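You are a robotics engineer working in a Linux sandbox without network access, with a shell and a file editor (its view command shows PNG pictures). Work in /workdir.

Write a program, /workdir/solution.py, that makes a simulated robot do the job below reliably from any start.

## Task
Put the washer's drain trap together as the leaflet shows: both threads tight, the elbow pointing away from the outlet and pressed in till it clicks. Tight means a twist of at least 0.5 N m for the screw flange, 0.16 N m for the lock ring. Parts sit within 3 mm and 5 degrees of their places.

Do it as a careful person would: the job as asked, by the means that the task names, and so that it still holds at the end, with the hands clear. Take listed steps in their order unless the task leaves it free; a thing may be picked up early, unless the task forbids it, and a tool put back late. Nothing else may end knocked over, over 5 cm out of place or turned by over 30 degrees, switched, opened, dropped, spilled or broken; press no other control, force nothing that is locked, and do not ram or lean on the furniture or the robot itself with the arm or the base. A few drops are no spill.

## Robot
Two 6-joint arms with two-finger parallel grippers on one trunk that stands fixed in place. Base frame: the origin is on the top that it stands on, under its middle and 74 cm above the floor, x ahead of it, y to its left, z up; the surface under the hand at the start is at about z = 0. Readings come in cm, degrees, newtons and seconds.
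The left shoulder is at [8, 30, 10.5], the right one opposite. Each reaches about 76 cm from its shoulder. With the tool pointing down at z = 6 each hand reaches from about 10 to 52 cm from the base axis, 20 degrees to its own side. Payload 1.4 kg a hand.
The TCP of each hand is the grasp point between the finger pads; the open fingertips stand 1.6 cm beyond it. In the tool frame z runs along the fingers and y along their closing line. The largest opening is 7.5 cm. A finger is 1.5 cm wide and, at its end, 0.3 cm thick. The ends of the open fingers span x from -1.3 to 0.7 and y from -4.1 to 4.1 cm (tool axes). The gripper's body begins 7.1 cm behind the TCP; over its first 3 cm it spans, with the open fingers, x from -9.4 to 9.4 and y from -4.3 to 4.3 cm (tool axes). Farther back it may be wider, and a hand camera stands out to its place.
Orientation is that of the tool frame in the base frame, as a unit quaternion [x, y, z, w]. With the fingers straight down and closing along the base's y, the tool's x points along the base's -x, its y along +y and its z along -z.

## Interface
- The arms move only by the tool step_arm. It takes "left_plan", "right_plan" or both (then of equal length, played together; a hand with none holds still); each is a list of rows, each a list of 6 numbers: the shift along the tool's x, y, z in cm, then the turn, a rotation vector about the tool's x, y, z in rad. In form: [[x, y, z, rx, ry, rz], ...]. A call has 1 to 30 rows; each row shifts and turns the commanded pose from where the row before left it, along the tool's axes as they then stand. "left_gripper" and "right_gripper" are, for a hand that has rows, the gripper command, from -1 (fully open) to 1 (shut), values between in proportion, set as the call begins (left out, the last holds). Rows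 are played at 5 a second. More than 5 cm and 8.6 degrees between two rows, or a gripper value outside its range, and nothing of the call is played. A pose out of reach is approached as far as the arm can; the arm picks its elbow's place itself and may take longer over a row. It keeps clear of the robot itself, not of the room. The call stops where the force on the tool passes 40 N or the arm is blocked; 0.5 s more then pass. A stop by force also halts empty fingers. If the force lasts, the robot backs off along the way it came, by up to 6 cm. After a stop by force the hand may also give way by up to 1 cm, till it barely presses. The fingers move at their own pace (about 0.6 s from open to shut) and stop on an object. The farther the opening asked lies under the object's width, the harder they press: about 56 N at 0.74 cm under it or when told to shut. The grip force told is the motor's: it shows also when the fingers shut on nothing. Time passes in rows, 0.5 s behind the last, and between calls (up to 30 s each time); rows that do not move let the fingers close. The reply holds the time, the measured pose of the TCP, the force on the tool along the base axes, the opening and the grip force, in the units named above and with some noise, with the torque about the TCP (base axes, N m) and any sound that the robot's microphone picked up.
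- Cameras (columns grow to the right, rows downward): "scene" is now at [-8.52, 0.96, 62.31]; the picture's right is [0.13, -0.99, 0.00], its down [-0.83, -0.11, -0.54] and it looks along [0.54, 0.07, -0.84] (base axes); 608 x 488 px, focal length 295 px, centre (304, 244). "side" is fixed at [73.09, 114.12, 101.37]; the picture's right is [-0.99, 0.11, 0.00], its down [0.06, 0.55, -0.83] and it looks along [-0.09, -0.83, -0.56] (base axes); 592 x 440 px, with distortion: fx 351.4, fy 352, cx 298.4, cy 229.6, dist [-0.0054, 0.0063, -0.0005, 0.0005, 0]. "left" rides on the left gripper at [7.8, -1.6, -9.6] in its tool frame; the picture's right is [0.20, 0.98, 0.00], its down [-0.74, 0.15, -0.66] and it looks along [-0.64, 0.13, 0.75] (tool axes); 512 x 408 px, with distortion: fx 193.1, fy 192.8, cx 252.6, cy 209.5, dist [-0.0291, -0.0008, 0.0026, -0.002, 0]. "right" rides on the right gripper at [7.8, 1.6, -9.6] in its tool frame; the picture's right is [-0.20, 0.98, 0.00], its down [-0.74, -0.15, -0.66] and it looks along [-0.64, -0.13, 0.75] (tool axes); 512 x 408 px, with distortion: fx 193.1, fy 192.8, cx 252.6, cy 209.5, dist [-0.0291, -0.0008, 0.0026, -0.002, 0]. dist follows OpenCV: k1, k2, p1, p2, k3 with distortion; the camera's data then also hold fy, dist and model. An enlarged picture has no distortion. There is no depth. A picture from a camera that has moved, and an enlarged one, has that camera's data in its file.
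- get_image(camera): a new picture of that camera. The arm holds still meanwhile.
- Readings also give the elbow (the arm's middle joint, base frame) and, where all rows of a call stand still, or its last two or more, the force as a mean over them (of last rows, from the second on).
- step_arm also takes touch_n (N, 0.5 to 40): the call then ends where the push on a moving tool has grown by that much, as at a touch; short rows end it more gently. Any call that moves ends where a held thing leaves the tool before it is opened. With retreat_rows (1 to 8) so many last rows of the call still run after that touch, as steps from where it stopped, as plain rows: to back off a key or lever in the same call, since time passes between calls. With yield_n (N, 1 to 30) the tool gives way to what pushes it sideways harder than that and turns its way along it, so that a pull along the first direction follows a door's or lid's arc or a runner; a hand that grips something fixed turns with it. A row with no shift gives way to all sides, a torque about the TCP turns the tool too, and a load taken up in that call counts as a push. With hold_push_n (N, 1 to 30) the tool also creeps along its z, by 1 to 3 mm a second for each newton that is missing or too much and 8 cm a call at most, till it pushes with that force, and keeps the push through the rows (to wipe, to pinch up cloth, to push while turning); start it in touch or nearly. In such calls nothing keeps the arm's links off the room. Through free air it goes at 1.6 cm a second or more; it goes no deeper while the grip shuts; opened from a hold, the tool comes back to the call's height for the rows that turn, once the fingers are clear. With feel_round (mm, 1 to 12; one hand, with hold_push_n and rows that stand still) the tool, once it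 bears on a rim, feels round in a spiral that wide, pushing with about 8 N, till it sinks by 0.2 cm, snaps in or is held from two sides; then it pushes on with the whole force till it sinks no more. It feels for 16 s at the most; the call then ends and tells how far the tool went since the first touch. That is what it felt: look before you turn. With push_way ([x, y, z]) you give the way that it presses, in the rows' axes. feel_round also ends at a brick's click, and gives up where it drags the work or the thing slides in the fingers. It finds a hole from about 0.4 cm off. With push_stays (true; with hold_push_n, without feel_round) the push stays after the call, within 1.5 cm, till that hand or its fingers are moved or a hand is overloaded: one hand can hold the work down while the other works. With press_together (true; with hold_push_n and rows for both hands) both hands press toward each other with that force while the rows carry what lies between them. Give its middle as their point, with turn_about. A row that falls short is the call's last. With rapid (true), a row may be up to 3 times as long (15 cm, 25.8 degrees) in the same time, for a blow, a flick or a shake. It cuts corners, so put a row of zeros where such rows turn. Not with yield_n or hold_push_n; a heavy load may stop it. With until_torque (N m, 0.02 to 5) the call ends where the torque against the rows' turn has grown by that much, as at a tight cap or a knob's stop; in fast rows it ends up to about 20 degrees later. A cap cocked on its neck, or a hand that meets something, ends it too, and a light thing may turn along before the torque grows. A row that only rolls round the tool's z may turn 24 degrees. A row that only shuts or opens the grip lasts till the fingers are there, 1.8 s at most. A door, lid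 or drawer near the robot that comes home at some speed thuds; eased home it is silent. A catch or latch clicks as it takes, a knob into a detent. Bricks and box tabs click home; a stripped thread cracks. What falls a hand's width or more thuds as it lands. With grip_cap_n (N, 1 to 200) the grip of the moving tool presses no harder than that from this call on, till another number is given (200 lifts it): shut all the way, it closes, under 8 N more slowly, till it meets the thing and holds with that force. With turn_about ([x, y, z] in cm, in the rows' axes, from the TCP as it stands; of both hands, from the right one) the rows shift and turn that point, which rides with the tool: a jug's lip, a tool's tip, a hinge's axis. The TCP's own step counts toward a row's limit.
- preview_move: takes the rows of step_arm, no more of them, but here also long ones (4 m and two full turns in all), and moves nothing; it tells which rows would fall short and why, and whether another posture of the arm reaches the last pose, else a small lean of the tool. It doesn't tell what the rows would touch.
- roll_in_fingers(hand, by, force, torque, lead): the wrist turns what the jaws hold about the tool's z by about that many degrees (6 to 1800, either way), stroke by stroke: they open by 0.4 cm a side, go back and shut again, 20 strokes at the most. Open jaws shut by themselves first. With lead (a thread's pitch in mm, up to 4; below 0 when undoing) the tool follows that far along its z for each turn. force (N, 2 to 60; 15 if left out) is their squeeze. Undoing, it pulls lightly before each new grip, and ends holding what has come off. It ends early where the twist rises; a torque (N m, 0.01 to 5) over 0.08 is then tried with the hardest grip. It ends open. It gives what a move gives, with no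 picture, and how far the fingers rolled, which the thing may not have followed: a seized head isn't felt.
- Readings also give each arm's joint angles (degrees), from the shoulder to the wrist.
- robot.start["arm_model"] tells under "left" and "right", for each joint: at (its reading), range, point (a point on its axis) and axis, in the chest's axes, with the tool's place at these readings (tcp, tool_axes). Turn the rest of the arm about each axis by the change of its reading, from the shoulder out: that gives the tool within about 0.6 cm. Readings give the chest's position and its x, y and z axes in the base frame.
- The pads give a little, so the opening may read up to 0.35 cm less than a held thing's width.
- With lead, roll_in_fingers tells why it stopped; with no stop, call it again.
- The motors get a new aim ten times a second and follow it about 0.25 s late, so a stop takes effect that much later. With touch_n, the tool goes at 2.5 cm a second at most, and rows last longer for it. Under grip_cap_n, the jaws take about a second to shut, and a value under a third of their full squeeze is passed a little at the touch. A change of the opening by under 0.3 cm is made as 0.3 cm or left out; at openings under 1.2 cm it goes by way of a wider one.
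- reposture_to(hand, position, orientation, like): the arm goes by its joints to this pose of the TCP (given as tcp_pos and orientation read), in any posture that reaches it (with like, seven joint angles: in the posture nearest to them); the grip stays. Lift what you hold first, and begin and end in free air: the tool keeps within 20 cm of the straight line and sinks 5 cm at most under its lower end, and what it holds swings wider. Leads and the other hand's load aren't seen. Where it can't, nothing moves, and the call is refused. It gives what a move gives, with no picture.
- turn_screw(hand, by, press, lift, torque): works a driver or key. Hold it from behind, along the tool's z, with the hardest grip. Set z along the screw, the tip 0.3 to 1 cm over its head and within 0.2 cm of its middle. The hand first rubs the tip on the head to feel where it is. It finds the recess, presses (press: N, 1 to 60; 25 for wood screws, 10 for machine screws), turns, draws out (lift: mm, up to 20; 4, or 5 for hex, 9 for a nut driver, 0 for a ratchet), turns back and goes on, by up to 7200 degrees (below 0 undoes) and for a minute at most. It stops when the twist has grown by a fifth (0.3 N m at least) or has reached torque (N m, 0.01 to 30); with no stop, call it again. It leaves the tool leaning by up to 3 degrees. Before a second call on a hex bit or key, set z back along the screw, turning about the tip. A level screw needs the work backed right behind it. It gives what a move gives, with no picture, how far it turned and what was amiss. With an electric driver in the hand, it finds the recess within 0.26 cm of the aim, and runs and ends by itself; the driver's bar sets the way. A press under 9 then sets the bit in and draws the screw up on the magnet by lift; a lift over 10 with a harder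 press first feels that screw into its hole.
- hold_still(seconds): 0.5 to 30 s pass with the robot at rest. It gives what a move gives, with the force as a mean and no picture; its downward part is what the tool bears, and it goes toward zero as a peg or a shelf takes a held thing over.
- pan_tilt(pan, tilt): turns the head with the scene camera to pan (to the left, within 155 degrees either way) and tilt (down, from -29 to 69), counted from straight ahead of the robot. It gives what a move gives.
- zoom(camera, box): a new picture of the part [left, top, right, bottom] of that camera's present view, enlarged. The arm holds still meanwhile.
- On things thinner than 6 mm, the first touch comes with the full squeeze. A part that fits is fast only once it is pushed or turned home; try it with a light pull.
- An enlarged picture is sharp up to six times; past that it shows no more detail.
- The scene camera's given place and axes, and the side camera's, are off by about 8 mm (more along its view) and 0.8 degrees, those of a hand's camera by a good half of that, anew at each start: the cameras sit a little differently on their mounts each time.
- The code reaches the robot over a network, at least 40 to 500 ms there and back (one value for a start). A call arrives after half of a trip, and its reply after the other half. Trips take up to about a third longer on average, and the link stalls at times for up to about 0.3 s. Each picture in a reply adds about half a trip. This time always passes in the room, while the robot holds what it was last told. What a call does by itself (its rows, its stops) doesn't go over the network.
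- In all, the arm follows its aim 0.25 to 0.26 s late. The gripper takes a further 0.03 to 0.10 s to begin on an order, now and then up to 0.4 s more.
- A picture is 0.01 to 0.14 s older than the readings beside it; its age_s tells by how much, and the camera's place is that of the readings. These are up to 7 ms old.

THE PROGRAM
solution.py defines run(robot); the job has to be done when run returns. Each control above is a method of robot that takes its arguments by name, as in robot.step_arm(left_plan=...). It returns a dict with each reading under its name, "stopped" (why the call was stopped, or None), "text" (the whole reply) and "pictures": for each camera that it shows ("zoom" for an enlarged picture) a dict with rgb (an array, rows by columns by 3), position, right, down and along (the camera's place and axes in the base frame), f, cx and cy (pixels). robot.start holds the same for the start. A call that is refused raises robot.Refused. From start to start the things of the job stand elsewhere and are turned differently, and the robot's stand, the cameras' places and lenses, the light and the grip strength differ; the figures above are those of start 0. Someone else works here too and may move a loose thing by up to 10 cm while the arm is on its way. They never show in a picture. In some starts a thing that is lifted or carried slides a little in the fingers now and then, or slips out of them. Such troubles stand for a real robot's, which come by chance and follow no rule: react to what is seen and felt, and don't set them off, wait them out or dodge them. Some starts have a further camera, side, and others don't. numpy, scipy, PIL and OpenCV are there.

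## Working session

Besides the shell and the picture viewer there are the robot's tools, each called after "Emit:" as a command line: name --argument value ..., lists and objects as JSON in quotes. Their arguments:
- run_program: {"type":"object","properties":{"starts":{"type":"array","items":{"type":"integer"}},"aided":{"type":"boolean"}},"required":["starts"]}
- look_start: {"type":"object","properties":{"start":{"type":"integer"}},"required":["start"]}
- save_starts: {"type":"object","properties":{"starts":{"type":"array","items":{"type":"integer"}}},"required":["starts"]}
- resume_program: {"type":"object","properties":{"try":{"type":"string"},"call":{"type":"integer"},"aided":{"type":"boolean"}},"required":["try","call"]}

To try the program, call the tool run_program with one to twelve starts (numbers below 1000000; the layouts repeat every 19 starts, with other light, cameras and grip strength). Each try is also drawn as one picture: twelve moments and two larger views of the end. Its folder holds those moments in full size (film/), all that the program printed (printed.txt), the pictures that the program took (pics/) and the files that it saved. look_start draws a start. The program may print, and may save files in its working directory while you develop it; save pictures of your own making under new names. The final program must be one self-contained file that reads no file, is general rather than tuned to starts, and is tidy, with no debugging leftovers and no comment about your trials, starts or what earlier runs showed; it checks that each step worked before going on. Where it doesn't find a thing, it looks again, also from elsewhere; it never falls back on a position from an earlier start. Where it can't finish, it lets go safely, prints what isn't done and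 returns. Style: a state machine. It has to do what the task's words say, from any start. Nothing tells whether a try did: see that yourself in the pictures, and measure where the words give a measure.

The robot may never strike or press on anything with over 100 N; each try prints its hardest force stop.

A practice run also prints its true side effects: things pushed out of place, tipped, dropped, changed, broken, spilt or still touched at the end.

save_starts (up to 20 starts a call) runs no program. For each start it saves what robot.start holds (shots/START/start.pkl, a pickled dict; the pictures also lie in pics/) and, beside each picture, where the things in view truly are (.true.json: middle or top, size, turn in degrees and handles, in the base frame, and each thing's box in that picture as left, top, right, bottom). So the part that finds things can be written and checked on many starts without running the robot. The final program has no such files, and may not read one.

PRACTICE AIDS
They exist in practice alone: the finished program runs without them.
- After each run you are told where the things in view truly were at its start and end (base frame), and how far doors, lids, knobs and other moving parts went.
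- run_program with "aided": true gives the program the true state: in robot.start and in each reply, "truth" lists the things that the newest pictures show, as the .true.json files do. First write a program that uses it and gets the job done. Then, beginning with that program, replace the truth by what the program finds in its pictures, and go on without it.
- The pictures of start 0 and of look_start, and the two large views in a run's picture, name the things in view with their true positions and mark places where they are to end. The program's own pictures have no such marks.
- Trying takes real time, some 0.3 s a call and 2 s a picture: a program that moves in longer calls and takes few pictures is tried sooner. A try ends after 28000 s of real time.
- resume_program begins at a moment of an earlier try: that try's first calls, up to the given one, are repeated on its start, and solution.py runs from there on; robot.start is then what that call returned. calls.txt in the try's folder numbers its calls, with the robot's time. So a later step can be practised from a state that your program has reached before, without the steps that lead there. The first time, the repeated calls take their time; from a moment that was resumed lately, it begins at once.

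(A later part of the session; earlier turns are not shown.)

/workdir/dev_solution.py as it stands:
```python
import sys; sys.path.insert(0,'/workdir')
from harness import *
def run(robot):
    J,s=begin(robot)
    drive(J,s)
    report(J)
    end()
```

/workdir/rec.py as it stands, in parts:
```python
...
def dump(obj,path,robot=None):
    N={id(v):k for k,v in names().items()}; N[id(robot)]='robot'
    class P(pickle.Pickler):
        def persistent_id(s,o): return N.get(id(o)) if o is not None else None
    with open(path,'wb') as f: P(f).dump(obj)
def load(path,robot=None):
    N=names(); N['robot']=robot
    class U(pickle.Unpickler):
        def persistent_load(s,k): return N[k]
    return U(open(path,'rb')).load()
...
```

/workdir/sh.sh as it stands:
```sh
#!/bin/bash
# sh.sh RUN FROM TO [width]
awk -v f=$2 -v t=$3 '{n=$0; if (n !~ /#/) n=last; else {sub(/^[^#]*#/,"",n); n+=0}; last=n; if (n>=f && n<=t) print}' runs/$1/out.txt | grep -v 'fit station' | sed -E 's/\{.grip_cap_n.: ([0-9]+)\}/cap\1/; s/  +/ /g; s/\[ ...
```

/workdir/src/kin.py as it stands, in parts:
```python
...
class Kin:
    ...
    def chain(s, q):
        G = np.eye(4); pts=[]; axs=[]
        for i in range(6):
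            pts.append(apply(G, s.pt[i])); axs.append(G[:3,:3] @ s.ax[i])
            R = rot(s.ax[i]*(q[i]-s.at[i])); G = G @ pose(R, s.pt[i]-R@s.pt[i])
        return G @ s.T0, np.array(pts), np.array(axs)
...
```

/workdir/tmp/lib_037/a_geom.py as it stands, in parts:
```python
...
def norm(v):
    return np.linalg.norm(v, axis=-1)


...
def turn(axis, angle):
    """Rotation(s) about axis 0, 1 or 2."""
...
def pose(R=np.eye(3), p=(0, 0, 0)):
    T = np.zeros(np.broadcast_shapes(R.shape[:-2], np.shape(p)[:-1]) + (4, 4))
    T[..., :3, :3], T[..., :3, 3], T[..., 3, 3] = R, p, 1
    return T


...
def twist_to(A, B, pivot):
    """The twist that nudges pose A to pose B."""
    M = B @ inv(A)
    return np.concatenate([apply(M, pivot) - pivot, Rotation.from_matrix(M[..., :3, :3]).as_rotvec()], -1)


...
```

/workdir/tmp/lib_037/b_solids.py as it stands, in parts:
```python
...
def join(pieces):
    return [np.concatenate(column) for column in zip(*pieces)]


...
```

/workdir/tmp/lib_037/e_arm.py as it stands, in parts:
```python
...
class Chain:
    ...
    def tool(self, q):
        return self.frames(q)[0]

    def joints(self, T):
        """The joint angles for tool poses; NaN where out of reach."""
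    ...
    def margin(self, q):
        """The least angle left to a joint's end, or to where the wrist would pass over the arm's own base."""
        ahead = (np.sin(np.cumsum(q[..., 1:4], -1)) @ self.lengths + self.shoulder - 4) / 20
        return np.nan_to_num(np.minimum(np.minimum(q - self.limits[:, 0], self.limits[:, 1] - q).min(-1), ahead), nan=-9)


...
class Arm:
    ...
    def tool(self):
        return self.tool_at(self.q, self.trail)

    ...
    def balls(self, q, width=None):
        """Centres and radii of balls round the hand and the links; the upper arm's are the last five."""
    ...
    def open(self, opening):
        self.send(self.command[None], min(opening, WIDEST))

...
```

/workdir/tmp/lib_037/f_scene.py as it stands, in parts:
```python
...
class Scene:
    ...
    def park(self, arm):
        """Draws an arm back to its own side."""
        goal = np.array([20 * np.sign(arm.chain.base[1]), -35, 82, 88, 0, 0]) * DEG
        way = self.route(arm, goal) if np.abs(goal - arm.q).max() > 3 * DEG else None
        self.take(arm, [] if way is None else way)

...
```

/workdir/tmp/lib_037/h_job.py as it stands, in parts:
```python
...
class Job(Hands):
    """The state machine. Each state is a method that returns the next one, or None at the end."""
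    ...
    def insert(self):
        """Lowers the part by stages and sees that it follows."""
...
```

```bash
cd /workdir && ./sh.sh 037_start27 682 716 150 | grep -v "^ #[0-9]* fit.*XX" | head -34; ./sh.sh 037_start28 160 194 150 | head -34;  ./sh.sh 037_start20 290 323 150 | head -34; ./sh.sh 037_start26 112 131 150
```

```text
 #682 fit basket v1 s0.65 e46 sh0.93 (0.25 -0.66 17.39 t1.3@145 y20) c[0.2 -0.62 20.03] TRUE [-0.1 -0.3 19.9] t1 y68.0
 #683 r n8 tool(-6.15 -11.71 22.49 t133.6@53 y80) w5.52 g0 F[0.2 -0.6 1.7] M[-0.09 0.03 0.02] 
 #685 fit basket v2 s0.58 e33 sh0.95 (-0.17 -0.36 17.40 t1.2@149 y20) c[-0.22 -0.34 20.05] TRUE [-0.2 -0.3 20. ] t1 y68.0
== #685 basket align cpu145 wall1576 t1012
 #686 l n5 tool(0.06 -0.36 20.36 t152.8@-52 y-51) w3.79 g26 F[5.2 -4.5 3.8] M[0.02 0.05 -0.07] 
 #687 l n5 tool(0.14 -0.16 20.20 t152.3@-52 y-52) w3.79 g25 F[6. -5.4 4.3] M[0.03 0.07 -0.1 ] 
 #688 l n5 tool(0.19 -0.24 20.59 t151.7@-52 y-52) w3.79 g25 F[6.1 -5.8 4.6] M[0.03 0.07 -0.04] 
 #690 fit basket v2 s0.59 e36 sh0.94 (0.45 -0.56 16.05 t1.9@128 y20) c[0.4 -0.49 18.7 ] TRUE [0.5 -0.5 18.6] t2 y68.0
 #691 l n5 tool(0.22 -0.17 20.62 t151.6@-51 y-51) w3.79 g25 F[6.2 -5. 4.3] M[0.03 0.06 -0.07] 
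 #692 l n5 tool(0.24 -0.13 20.80 t151.5@-51 y-50) w3.79 g26 F[5.7 -5.3 3.8] M[0.06 0.06 -0.08] 
 #693 l n5 tool(0.21 -0.08 20.52 t151.7@-51 y-51) w3.79 g26 F[5.9 -4.8 4.6] M[0.06 0.08 -0.08] 
 #695 fit basket v2 s0.52 e29 sh0.94 (0.46 -0.59 15.97 t1.8@143 y20) c[0.4 -0.53 18.62] TRUE [0.5 -0.5 18.8] t3 y68.0
 #696 l n5 tool(0.04 -0.14 20.81 t151.4@-52 y-52) w3.79 g26 F[5.5 -5. 4.7] M[0.02 0.06 -0.07] 
 #697 l n5 tool(0.18 0.06 20.72 t151.3@-52 y-52) w3.79 g25 F[5.5 -4.9 4.3] M[0.07 0.08 -0.07] 
 #698 l n5 tool(0.14 0.10 20.82 t151.3@-52 y-52) w3.79 g26 F[5.4 -3.9 2.9] M[0.03 0.06 -0.11] 
 #700 fit basket v2 s0.58 e35 sh0.94 (0.39 -0.30 16.29 t2.6@124 y20) c[0.32 -0.2 18.94] TRUE [0.4 -0.2 18.9] t3 y68.0
 #701 l n5 tool(0.26 -0.03 20.44 t152.4@-51 y-51) w3.79 g25 F[5.8 -5.5 5.8] M[0. 0.06 -0.11] 
 #702 l n5 tool(0.20 -0.13 20.53 t152.3@-51 y-51) w3.79 g25 F[6.9 -5.2 5.1] M[0.05 0.08 -0.09] 
 #703 l n5 tool(0.13 -0.11 20.81 t151.9@-51 y-51) w3.79 g26 F[5.2 -4.5 4.7] M[0.06 0.07 -0.09] 
 #705 fit basket v2 s0.56 e33 sh0.94 (0.32 -0.63 16.33 t2.6@130 y20) c[0.24 -0.54 18.98] TRUE [0.3 -0.6 19. ] t2 y68.0
 #706 l n5 tool(0.17 -0.23 21.40 t151.1@-51 y-51) w3.79 g26 F[4.4 -3. 3.8] M[0.07 0.07 -0.08] 
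 #707 l n5 tool(0.27 -0.26 20.50 t152.3@-51 y-51) w3.79 g26 F[5.7 -5.1 3.6] M[0.03 0.04 -0.08] 
 #708 l n5 tool(0.26 -0.20 20.34 t152.5@-51 y-51) w3.79 g26 F[5.2 -5.4 4. ] M[0.04 0.05 -0.05] 
 #710 fit basket v2 s0.52 e30 sh0.94 (0.58 -0.53 15.81 t1.2@139 y20) c[0.54 -0.5 18.46] TRUE [0.6 -0.5 18.6] t2 y68.0
 #711 l n5 tool(0.13 -0.05 20.44 t152.2@-51 y-51) w3.79 g26 F[5.6 -4.2 4.6] M[0.02 0.02 -0.07] 
 #712 l n5 tool(0.16 -0.10 20.58 t151.8@-51 y-51) w3.79 g26 F[6.2 -5.2 5. ] M[0.05 0.09 -0.09] 
 #713 l n5 tool(0.15 -0.12 20.64 t151.7@-51 y-51) w3.79 g26 F[5.4 -5.5 3.1] M[0.07 0.04 -0.06] 
 #715 fit basket v2 s0.54 e31 sh0.94 (0.46 -0.62 16.09 t1.9@127 y20) c[0.41 -0.55 18.74] TRUE [0.5 -0.5 18.9] t3 y68.0
PRINT Setback: the basket could not be lined up.
 at align:151
== #715 basket recover cpu149 wall1637 t1046
 #716 l n1 tool(0.51 -0.58 22.48 t148.4@-51 y-51) w3.79 g25 F[-3.7 4.7 -3.8] M[-0.03 -0.06 0.03] 
 #160 r n14 tool(-0.87 -2.48 17.25 t156.1@47 y47) w5.40 g34 F[-5.8 -7.3 -6.1] M[0.04 -0.08 -0.1 ] 
 #161 r n2 tool(-0.34 -0.55 15.77 t157.8@50 y50) w5.40 g34 F[-5.1 -8.1 -5.9] M[0.08 -0.03 -0.08] 
 #162 fit flange v1 s0.41 e28 sh0.95 (-0.05 -0.15 11.18 t0.5@-114 y20) c[-0.06 -0.17 13.58] TRUE [-0.2 -0.3 13.5] t0 y-130.0
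 #163 l n9 tool(-5.60 13.23 18.85 t137.9@-59 y-103) w1.51 g0 F[0.1 0.8 2.1] M[0.06 0.12 0.09] 
 #165 fit flange v2 s0.43 e48 sh0.95 (-0.23 -0.37 11.27 t0.4@-3 y20) c[-0.21 -0.37 13.67] TRUE [-0.3 -0.4 13.6] t0 y-130.0
== #165 flange align cpu47 wall405 t244
 #166 r n5 tool(-0.46 -0.45 15.11 t158.3@51 y51) w5.40 g34 F[4.6 7.2 4.3] M[-0.1 0.13 -0.08] 
 #167 r n5 tool(-0.13 -0.33 14.62 t158.7@48 y46) w5.40 g34 F[4.8 7.6 3. ] M[-0.03 0.04 -0.06] 
 #168 r n5 tool(-0.07 -0.23 14.89 t157.8@49 y47) w5.40 g34 F[5.6 9. 2.4] M[-0.1 0.05 -0.07] 
 #170 fit flange v2 s0.44 e50 sh0.97 (-0.07 -0.00 9.98 t3.3@59 y20) c[0. 0.11 12.38] TRUE [0. 0.2 12.3] t3 y-129.0
 #171 r n5 tool(-0.23 -0.39 15.56 t154.4@51 y50) w5.39 g33 F[3.8 7.3 2. ] M[-0.05 0.02 -0.09] 
 #172 r n5 tool(-0.19 -0.41 15.52 t154.4@51 y50) w5.39 g33 F[5. 7.9 3. ] M[-0.08 0.04 -0.13] 
 #174 fit flange v2 s0.44 e53 sh0.97 (0.14 -0.01 10.54 t0.2@-103 y20) c[0.13 -0.02 12.94] TRUE [0.1 0. 12.9] t1 y-129.0
 #175 r n5 tool(-0.07 -0.42 15.95 t153.9@49 y48) w5.39 g33 F[4.7 6. 2.6] M[-0.06 0.03 -0.06] 
 #176 r n5 tool(-0.25 -0.43 15.72 t154.3@50 y49) w5.39 g34 F[3.7 6.5 3.3] M[-0.06 0.02 -0.05] 
 #177 r n5 tool(-0.21 -0.28 15.55 t154.3@49 y48) w5.39 g33 F[3.8 5.9 2.5] M[-0.04 0.04 -0.03] 
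 #179 fit flange v2 s0.42 e49 sh0.97 (-0.03 0.26 10.55 t0.3@-166 y20) c[-0.04 0.25 12.95] TRUE [-0.1 0.3 12.9] t1 y-129.0
 #180 r n5 tool(-0.20 -0.24 15.36 t154.5@50 y50) w5.39 g33 F[4.8 6.8 3.1] M[-0.05 0.01 -0.07] 
 #181 r n5 tool(-0.22 -0.48 15.25 t154.6@50 y49) w5.39 g33 F[5.1 7.4 2. ] M[-0.06 0.05 -0.07] 
 #182 r n5 tool(-0.14 -0.41 15.45 t154.2@50 y50) w5.39 g33 F[6.2 8.1 3.3] M[-0.06 0.01 -0.11] 
 #184 fit flange v2 s0.45 e56 sh0.97 (0.20 -0.00 10.55 t0.4@-111 y20) c[0.2 -0.02 12.95] TRUE [0.2 0. 12.9] t1 y-129.0
 #185 r n5 tool(-0.14 -0.50 15.83 t154.2@49 y48) w5.39 g33 F[4.6 7.1 1.6] M[-0.08 0. -0.05] 
 #186 r n5 tool(-0.21 -0.54 15.70 t154.4@49 y48) w5.39 g33 F[4.6 5.6 2.8] M[-0.11 0.01 -0.06] 
 #187 r n5 tool(-0.31 -0.36 15.57 t154.4@51 y51) w5.39 g33 F[4.1 6.2 2.3] M[-0.08 0.05 -0.07] 
 #189 fit flange v2 s0.43 e50 sh0.97 (-0.18 0.09 10.55 t0.3@-43 y20) c[-0.17 0.08 12.95] TRUE [-0.2 0.1 12.9] t0 y-129.0
 #190 r n5 tool(-0.19 -0.31 15.63 t154.1@50 y50) w5.39 g33 F[5.3 5. 1.7] M[-0.08 0.07 -0.1 ] 
 #191 r n5 tool(-0.15 -0.25 15.55 t154.5@50 y50) w5.39 g33 F[4.5 7.2 3.1] M[-0.06 0.04 -0.07] 
 #192 r n5 tool(-0.21 -0.44 15.37 t154.5@50 y49) w5.39 g33 F[5.2 6.6 3.3] M[-0.04 0.03 -0.12] 
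 #194 fit flange v2 s0.43 e51 sh0.97 (-0.09 -0.21 10.39 t2.6@55 y20) c[-0.02 -0.12 12.79] TRUE [0. -0.1 12.7] t2 y-130.0
PRINT Setback: the flange could not be lined up.
 at align:151
== #194 flange recover cpu51 wall466 t275
 #290 fit pipe v1 s0.54 e29 sh0.96 (-0.25 0.32 15.69 t0.3@-29 y40) c[-0.23 0.31 20.39] TRUE [-0.4 0.2 20.4] t0 y61.0
 #291 l n12 tool(-3.00 10.92 21.75 t134.0@-85 y-130) w1.49 g0 F[-3. 0.6 -3. ] M[0.06 0.09 0.07] 
 #293 fit pipe v2 s0.55 e28 sh0.97 (-0.41 0.17 15.67 t0.6@23 y40) c[-0.37 0.19 20.37] TRUE [-0.4 0.1 20.4] t0 y61.0
== #293 pipe align cpu64 wall834 t496
 #294 r n5 tool(-0.83 -0.50 23.73 t144.2@41 y41) w4.67 g15 F[2.9 4.8 3.5] M[-0.09 0.04 -0.07] 
 #295 r n5 tool(-0.57 -0.33 23.86 t143.9@41 y42) w4.64 g20 F[3.4 4.9 3.7] M[-0.07 0.08 -0.08] 
 #296 r n5 tool(-0.30 -0.37 24.17 t143.3@41 y42) w4.64 g20 F[3.8 4.9 4.1] M[-0.07 0.07 -0.06] 
 #298 fit pipe v2 s0.56 e28 sh0.95 (0.27 0.19 14.60 t0.3@-122 y40) c[0.25 0.17 19.3 ] TRUE [0.3 0.2 19.3] t1 y65.0
 #299 r n5 tool(-0.29 -0.55 24.10 t143.5@41 y41) w4.64 g19 F[3.7 5.1 3.8] M[-0.08 0.07 -0.06] 
 #300 r n5 tool(-0.52 -0.68 24.07 t142.8@41 y42) w4.64 g20 F[2.9 3.5 3.3] M[-0.06 0.09 -0.1 ] 
 #301 r n5 tool(-0.58 -0.44 24.09 t143.2@41 y41) w4.64 g20 F[3.2 4. 4.3] M[-0.08 0.05 -0.07] 
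 #303 fit pipe v2 s0.54 e27 sh0.95 (-0.15 0.16 14.48 t0.3@91 y40) c[-0.15 0.19 19.18] TRUE [-0.1 0.2 19.3] t1 y65.0
 #304 r n5 tool(-0.64 -0.69 23.96 t143.1@40 y41) w4.64 g20 F[3.9 4. 2.7] M[-0.09 0.09 -0.08] 
 #305 r n5 tool(-0.33 -0.82 24.00 t142.8@40 y41) w4.64 g19 F[4.3 4.8 4.1] M[-0.04 0.06 -0.09] 
 #306 r n5 tool(-0.29 -0.61 24.20 t142.6@41 y41) w4.64 g20 F[4.2 4.4 4. ] M[-0.06 0.08 -0.1 ] 
 #308 fit pipe v2 s0.52 e26 sh0.95 (0.09 0.15 14.18 t0.8@36 y40) c[0.14 0.19 18.88] TRUE [0.2 0.2 18.9] t1 y66.0
 #309 r n5 tool(-0.63 -0.75 24.46 t141.9@41 y43) w4.64 g19 F[4.5 3.8 4.3] M[-0.08 0.06 -0.1 ] 
 #310 r n5 tool(-0.60 -0.73 24.55 t141.7@41 y43) w4.64 g19 F[2.1 4. 2.4] M[-0.08 0.06 -0.09] 
 #311 r n5 tool(-0.49 -0.71 24.29 t141.8@41 y42) w4.64 g19 F[3.8 3.2 4.1] M[-0.07 0.11 -0.06] 
 #313 fit pipe v2 s0.56 e29 sh0.95 (0.16 0.05 14.25 t0.3@-45 y40) c[0.17 0.03 18.95] TRUE [0.2 0. 19. ] t1 y66.0
 #314 r n5 tool(-0.56 -0.81 24.31 t141.5@40 y41) w4.64 g19 F[2.7 4.2 4.1] M[-0.06 0.09 -0.05] 
 #315 r n5 tool(-0.59 -0.83 24.39 t141.4@40 y41) w4.64 g19 F[4.6 4.5 3.8] M[-0.05 0.07 -0.07] 
 #316 r n5 tool(-0.71 -0.69 24.35 t141.5@41 y41) w4.64 g19 F[3.3 3.5 4.1] M[-0.07 0.05 -0.04] 
 #318 fit pipe v2 s0.55 e28 sh0.95 (-0.17 0.15 14.35 t0.4@23 y40) c[-0.14 0.16 19.05] TRUE [-0.1 0.3 19.1] t1 y66.0
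 #319 r n5 tool(-0.66 -0.64 24.39 t141.2@41 y41) w4.64 g19 F[4.1 3.7 3.7] M[-0.05 0.04 -0.09] 
 #320 r n5 tool(-0.77 -0.72 24.27 t141.2@41 y41) w4.64 g19 F[3.6 3.7 3.6] M[-0.08 0.08 -0.12] 
 #321 r n5 tool(-0.49 -0.66 24.42 t140.9@41 y41) w4.64 g19 F[4.1 5.1 4. ] M[-0.08 0.09 -0.07] 
 #323 fit pipe v2 s0.53 e26 sh0.95 (0.30 0.13 14.48 t0.7@-140 y40) c[0.25 0.09 19.18] TRUE [0.3 0.1 19.2] t2 y66.0
PRINT Setback: the pipe could not be lined up.
 at align:151
== #323 pipe recover cpu69 wall898 t532
 #112 r n20 tool(-12.57 -38.17 30.06 t133.1@-18 y-18) w6.52 g0 F[0.9 1.1 2.1] M[-0.04 -0.08 -0.05] 
 #113 l n9 tool(9.19 21.79 12.98 t166.4@-85 y-81) w7.50 g0 F[-6.6 1.5 -4.1] M[0.03 -0.02 0.02] 
 #114 fit gasket v1 s0.67 e48 sh1.00 (3.37 20.77 2.13 t0.2@50 y0) c[3.37 20.77 2.43] TRUE [3.5 21. 2.4] t0 y-90.0
 #115 l n7 open2.4 tool(8.64 21.25 6.74 t165.2@-92 y-93) w2.41 g0 F[0.4 -0.2 0.9] M[0.09 0.04 0.03] 
 #116 fit gasket v1 s0.65 e45 sh0.98 (3.45 20.87 2.16 t0.2@57 y0) c[3.45 20.87 2.46] TRUE [3.5 21. 2.4] t0 y-90.0
 #117 l n2 tool(8.80 21.15 5.69 t165.0@-89 y-88) w2.41 g0 F[1.1 -0.7 1.5] M[0.1 0. -0.03] 
 #118 l n1 tool(8.95 21.17 5.70 t164.9@-88 y-85) w2.41 g0 F[-0.5 -0.4 0.1] M[0.03 -0.03 0. ] 
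 #119 l n1 tool(8.97 21.24 5.69 t164.8@-88 y-85) w2.41 g0 F[0.5 0. 1.6] M[0.03 -0.07 0. ] 
 #120 l n1 tool(8.98 21.25 5.67 t164.9@-88 y-86) w2.41 g0 F[2.6 -1.2 1.1] M[0.01 -0.04 0.05] 
 #121 l n1 tool(8.84 21.30 5.54 t164.9@-89 y-88) w2.41 g0 F[1.5 -0.4 0. ] M[0.02 -0.01 0. ] 
 #122 l n3 tool(9.04 21.31 4.60 t165.0@-89 y-88) w2.41 g0 F[-0.9 0.5 2.3] M[0.07 0.04 0.04] 
 #123 l n1 tool(8.95 21.31 4.03 t165.1@-91 y-93) w2.41 g0 F[0.2 -0.1 1.8] M[-0.02 -0.01 0.03] 
 #124 l n1 tool(8.73 21.35 3.83 t165.1@-93 y-96) w2.41 g0 F[0.8 1.2 2.4] M[0.01 0.01 0.03] 
 #125 l n1 tool(8.68 21.31 3.79 t165.1@-93 y-97) w2.41 g0 F[0.7 0.6 0.5] M[-0.01 0.04 0. ] 
 #126 l n1 tool(9.05 21.21 4.11 t165.0@-91 y-91) w2.41 g0 F[-2.6 1.8 -0.9] M[0.04 -0.01 0.02] 
 #127 l n1 tool(9.16 21.17 4.17 t165.0@-90 y-91) w2.41 g0 F[-0.3 -0.5 1.2] M[0. -0.03 -0.02] 
 #128 l n1 tool(9.01 21.19 4.09 t165.0@-91 y-92) w2.41 g0 F[5. 0.3 0.5] M[0. -0.01 -0.01] 
 #129 l n1 tool(8.95 21.19 4.09 t165.0@-91 y-92) w2.41 g0 F[3.3 -0.3 -0.2] M[-0.04 -0.01 -0.02] 
 #130 l n1 tool(8.45 21.28 3.65 t165.1@-95 y-100) w2.41 g0 F[3. 0.7 0.5] M[0.01 0.03 -0.01] 
PRINT Setback: the fingers did not get round the gasket.
 at seize:231 < pick:106
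== #130 gasket recover cpu48 wall351 t209
 #131 l n1 tool(8.42 21.29 3.61 t165.1@-95 y-101) w2.41 g0 F[-2.3 -0.6 -1.1] M[0. -0.03 0.05] 
```

```bash
cd /workdir && ls -t tmp/*.py | head -20 | tr '\n' ' '; python - <<'E'
import json,glob,numpy as np
names=['water seal cup','flange gasket','screw flange','odour pipe','lint basket','lock ring','rubber bush','hose elbow','trap board']
for s in range(19):
    T={}
    for f in glob.glob('/workdir/shots/%d/pics/*.true.json'%s):
        d=json.load(open(f)); d=d if isinstance(d,list) else d.get('things',d)
        for t in d: T[t['name']]=t
    print(s,' '.join('%s(%.0f,%.0f%s)'%(n.split()[1][:3],*T[n]['centre'][:2],',t%d'%T[n]['tilt'] if T[n].get('tilt',0)>3 else '') for n in names if n in T))
E
```

```text
tmp/fric.py tmp/drift.py tmp/ins.py tmp/meet2.py tmp/meet.py tmp/t7.py tmp/final.py tmp/t6.py tmp/t5.py tmp/t4.py tmp/collect_wide.py tmp/t3.py tmp/t2.py tmp/t1.py tmp/cs.py tmp/collect2.py tmp/sizes.py tmp/sink.py tmp/v.py tmp/fitelbow.py 0 sea(45,-11) gas(40,28) fla(28,-16) pip(40,-20) bas(25,20) rin(22,32) bus(14,20) elb(16,5,t97) boa(34,7)
1 sea(44,-21) gas(40,18) fla(28,-26) pip(41,-31) bas(15,7) rin(23,22) bus(11,-1) elb(18,-8,t80) boa(34,-3)
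2 sea(39,-16) gas(40,18) fla(28,-26) pip(43,-28) bas(23,9) rin(26,25) bus(18,-3) elb(16,-13,t97) boa(34,-3)
3 sea(45,-9) gas(40,28) fla(20,-16,t11) pip(32,-8) bas(16,18,t80) rin(20,35,t13) bus(18,9) elb(15,-0,t97) boa(34,7)
4 sea(46,-22) gas(40,13) fla(25,-31) pip(47,-30) bas(17,-4) bus(21,3) elb(16,-15,t97) boa(34,-8)
5 sea(40,-15) gas(40,23) fla(22,-20) pip(35,-23) bas(15,6) rin(25,23) bus(13,16) elb(20,-4,t90) boa(34,2)
6 sea(45,-16) gas(40,18) fla(28,-24) pip(40,-25) bas(17,11) rin(29,22) bus(13,2) elb(16,-9,t97) boa(34,-3)
7 sea(42,-12) gas(40,23) fla(26,-19) pip(37,-20) bas(16,4) rin(26,22) bus(24,6) elb(16,-5,t97) boa(34,2)
8 sea(46,-24) gas(40,18) fla(20,-26,t10) pip(33,-25) bas(10,9) rin(28,24) bus(20,1,t27) elb(24,-10) boa(34,-3)
9 sea(41,-8) gas(40,28) fla(24,-14) pip(39,-18) bas(15,22,t81) rin(20,33,t15) bus(14,12) elb(15,3,t97) boa(34,7)
10 sea(40,-18) gas(40,18) fla(25,-25) pip(39,-28) bas(15,-2) rin(26,24) bus(24,11) elb(16,-12,t97) boa(34,-3)
11 sea(42,-18) gas(40,18) fla(30,-25) pip(43,-27) bas(13,-3) rin(25,19) bus(24,1) elb(18,-12,t97) boa(34,-3)
12 sea(36,-21) gas(35,18) fla(24,-26) pip(43,-30) bas(17,-0) rin(15,24,t15) bus(8,9) elb(18,-13,t97) boa(30,-3)
13 sea(45,-27) gas(40,8) fla(20,-34,t10) pip(40,-35) bas(16,-0) rin(29,13) bus(23,-11) elb(16,-20,t97) boa(34,-13)
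14 sea(40,-7) gas(35,28) fla(24,-16) pip(42,-20) bas(7,15) rin(23,34) bus(10,8) elb(20,-0) boa(30,7)
15 sea(42,-18) gas(40,18) fla(32,-22) pip(47,-26) bas(12,12) rin(22,18) bus(13,-2) elb(20,-18,t121) boa(34,-3)
16 sea(40,-19) gas(40,18) fla(23,-26) pip(38,-28) bas(18,6) rin(23,17) bus(17,-2) elb(17,-12,t97) boa(34,-3)
17 sea(37,-31) gas(40,18) fla(21,-26) pip(34,-20) bas(11,-2) rin(22,18) bus(12,6) elb(21,-11,t98) boa(34,-3)
18 sea(35,-24) gas(40,13) fla(23,-29) pip(46,-27) bas(24,7) rin(25,15) bus(13,5) elb(17,-12,t97) boa(34,-8)
```

```bash
cd /workdir && cp -r lib tmp/lib_037b 2>/dev/null; cat > solution.py <<'E'
import sys; sys.path.insert(0,'/workdir')
from harness import *
def run(robot):
    J=Job(robot); L,R=J.arms; rng=np.random.default_rng(1); out=open('out.txt','w'); data=[]
    J.keep_above=0.
    for arm in J.arms: arm.open(5.5)
    for arm in J.arms: J.park(arm)
    t0=time.time()
    for arm,n in ((L,260),(R,200)):
        got=0
        while got<n and time.time()-t0<500:
            a=rng.uniform(-125,40)*DEG; r=rng.uniform(9,24)
            p=L.chain.base*[1,1,0]+[r*np.cos(a),r*np.sin(a),rng.uniform(2,9)]
            T=pose(turn(2,rng.uniform(-np.pi,np.pi))@turn(1,np.pi-rng.uniform(0,50)*DEG)@turn(2,rng.uniform(-np.pi,np.pi)),p)
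            q=arm.chain.joints(T)
            if arm.chain.margin(q)<4*DEG: continue
            c,rad=arm.balls(q); oc,orad=L.balls(L.q if arm is R else q)
            g=min((PEDESTAL.gap(c[:-12]-L.base*[1,1,0],50)-rad[:-12]).min(),(norm(c[:-12,None]-oc[-5:])-rad[:-12,None]-orad[-5:]).min())
            if not -1<g<4.5 or (POLE.gap(c,50)-rad).min()<-1: continue
            via=q.copy(); via[1:4]=[-5*DEG if arm is L else 25*DEG,70*DEG,85*DEG]
            path=np.r_[np.linspace(arm.q,via,9)[1:],np.linspace(via,q,9)[1:]]
            poses=np.concatenate([[arm.command],arm.chain.tool(path)])
            rows=twist_to(np.eye(4),inv(poses[:-1])@poses[1:],np.zeros(3))
            try: rep=robot.preview_move(**{arm.side+'_plan':rows.round(5).tolist()})
            except robot.Refused as e: print('refused',e,file=out); continue
            got+=1; data.append((arm.side,q,L.q.copy(),g,rep['text']))
            print(arm.side,round(g,1),(q/DEG).round(),rep['text'][:600].replace('\n',' | '),[k for k in rep] if got==1 else '',file=out,flush=True)
    pickle.dump(data,open('probe.pkl','wb'))
E
```

```text
(no output)
```

Emit:
run_program --starts '[1]' --aided true

```text
start 1: the program ran to its end; ended at 30 s after 464 calls; force stops 0; side effects: none; picture: runs/038_start1/film.png
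truly, at the start (base frame, cm): water seal cup middle [44.3, -20.8, 3.7], turned 12.0 degrees; flange gasket middle [40.0, 18.0, 2.4], turned -90.0 degrees; odour pipe middle [41.3, -31.1, 5.6], turned 15.0 degrees; lint basket middle [15.0, 6.8, 2.7], turned 78.0 degrees; rubber bush middle [11.1, -0.9, 1.1], turned 92.0 degrees; screw flange middle [28.5, -25.8, 3.3], turned -90.0 degrees; lock ring middle [22.7, 21.5, 2.6], turned -70.0 degrees; hose elbow middle [18.2, -8.0, 1.6], turned 113.0 degrees; trap leaflet middle [60.7, -10.9, 13.3], turned -90.0 degrees; trap pot middle [36.5, -2.4, 5.5], turned -90.0 degrees; trap board middle [34.5, -3.0, 1.5], turned -90.0 degrees; yellow t-shirt middle [35.0, -58.1, 0.2], its own corners (two of the hem, then the upper outer ends) [[51.7, -35.0, 0.2], [18.4, -35.0, 0.2], [9.8, -69.6, 0.3], [60.2, -69.6, 0.3]], the middle of its top edge [35.0, -78.4, 0.2], 100% lying open; clothes tray middle [65.6, 7.2, -16.7], turned -90.0 degrees
truly, at the end (base frame, cm): water seal cup middle [44.3, -20.8, 3.7], turned 12.0 degrees; flange gasket middle [40.0, 18.0, 2.4], turned -90.0 degrees; odour pipe middle [41.3, -31.1, 5.6], turned 15.0 degrees; lint basket middle [15.0, 6.8, 2.7], turned 78.0 degrees; rubber bush middle [11.1, -0.9, 1.1], turned 92.0 degrees; screw flange middle [28.5, -25.8, 3.3], turned -90.0 degrees; lock ring middle [22.7, 21.5, 2.6], turned -70.0 degrees; hose elbow middle [18.2, -8.0, 1.6], turned 113.0 degrees; yellow t-shirt middle [35.0, -58.1, 0.2], its own corners (two of the hem, then the upper outer ends) [[51.7, -35.0, 0.2], [18.4, -35.0, 0.2], [9.8, -69.6, 0.3], [60.2, -69.6, 0.3]], the middle of its top edge [35.0, -78.4, 0.2], 100% lying open
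  #0 l n1 open5.5  tool(39.82 29.43 11.55 t179.2@-134 y92) w5.50 g0 F[ 0.1  0.5 -0.2] M[-0.02  0.01 -0.03] 
  #0 r n1 open5.5  tool(39.85 -29.61 12.66 t179.6@144 y-71) w5.50 g0 F[ 0.4 -0.1 -1. ] M[0.02 0.03 0.01] 
  #0 l n10  tool(23.57 36.29 29.78 t134.0@20 y20) w5.50 g0 F[-0.3 -1.7  2.1] M[-0.07  0.03 -0.03] 
  #0 r n9  tool(23.42 -36.94 29.78 t134.2@-22 y-23) w5.50 g0 F[0.9 3.2 3.1] M[ 0.04  0.05 -0.08]
```

```bash
cd /workdir && cp dev_solution.py solution.py && ls && wc -l lib/*.py && tail -5 runs/038_start1/out.txt | cut -c1-300; ls runs/038_start1
```

```text
__pycache__
build.py
dev.py
dev_solution.py
harness.py
lib
mont.py
pics
plot.py
rec.py
runs
sh.sh
shots
show.sh
solution.py
src
start0
tmp
   116 lib/a_geom.py
   192 lib/b_solids.py
   228 lib/c_vision.py
   131 lib/d_things.py
   290 lib/e_arm.py
   354 lib/f_scene.py
   328 lib/g_hands.py
   406 lib/h_job.py
  2045 total
right 0.7 [ 73.  61.  27.  86. -40. -16.] right hand would fall short: row 16 (row 16: the arm would meet the robot's body; short by 2.0 cm and 1.0 degrees; no clear posture reaches the last pose from here) 
right -0.4 [74. 39. 77. 18.  1. 86.] every row is in reach 
right 2.0 [ 75.  43.  54.  59. -30. -83.] every row is in reach 
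right 1.0 [ 74.  33.  88.  26. -39.  91.] right hand would fall short: row 15, 16 (row 15: the arm would meet the robot's body; short by 1.3 cm and 4.0 degrees; no clear posture reaches the last pose from here) 
right 4.0 [ 72.  50.  36.  68. -23. -14.] every row is in reach 
calls.txt
film
film.png
out.txt
pics
printed.txt
probe.pkl
solution.py
```

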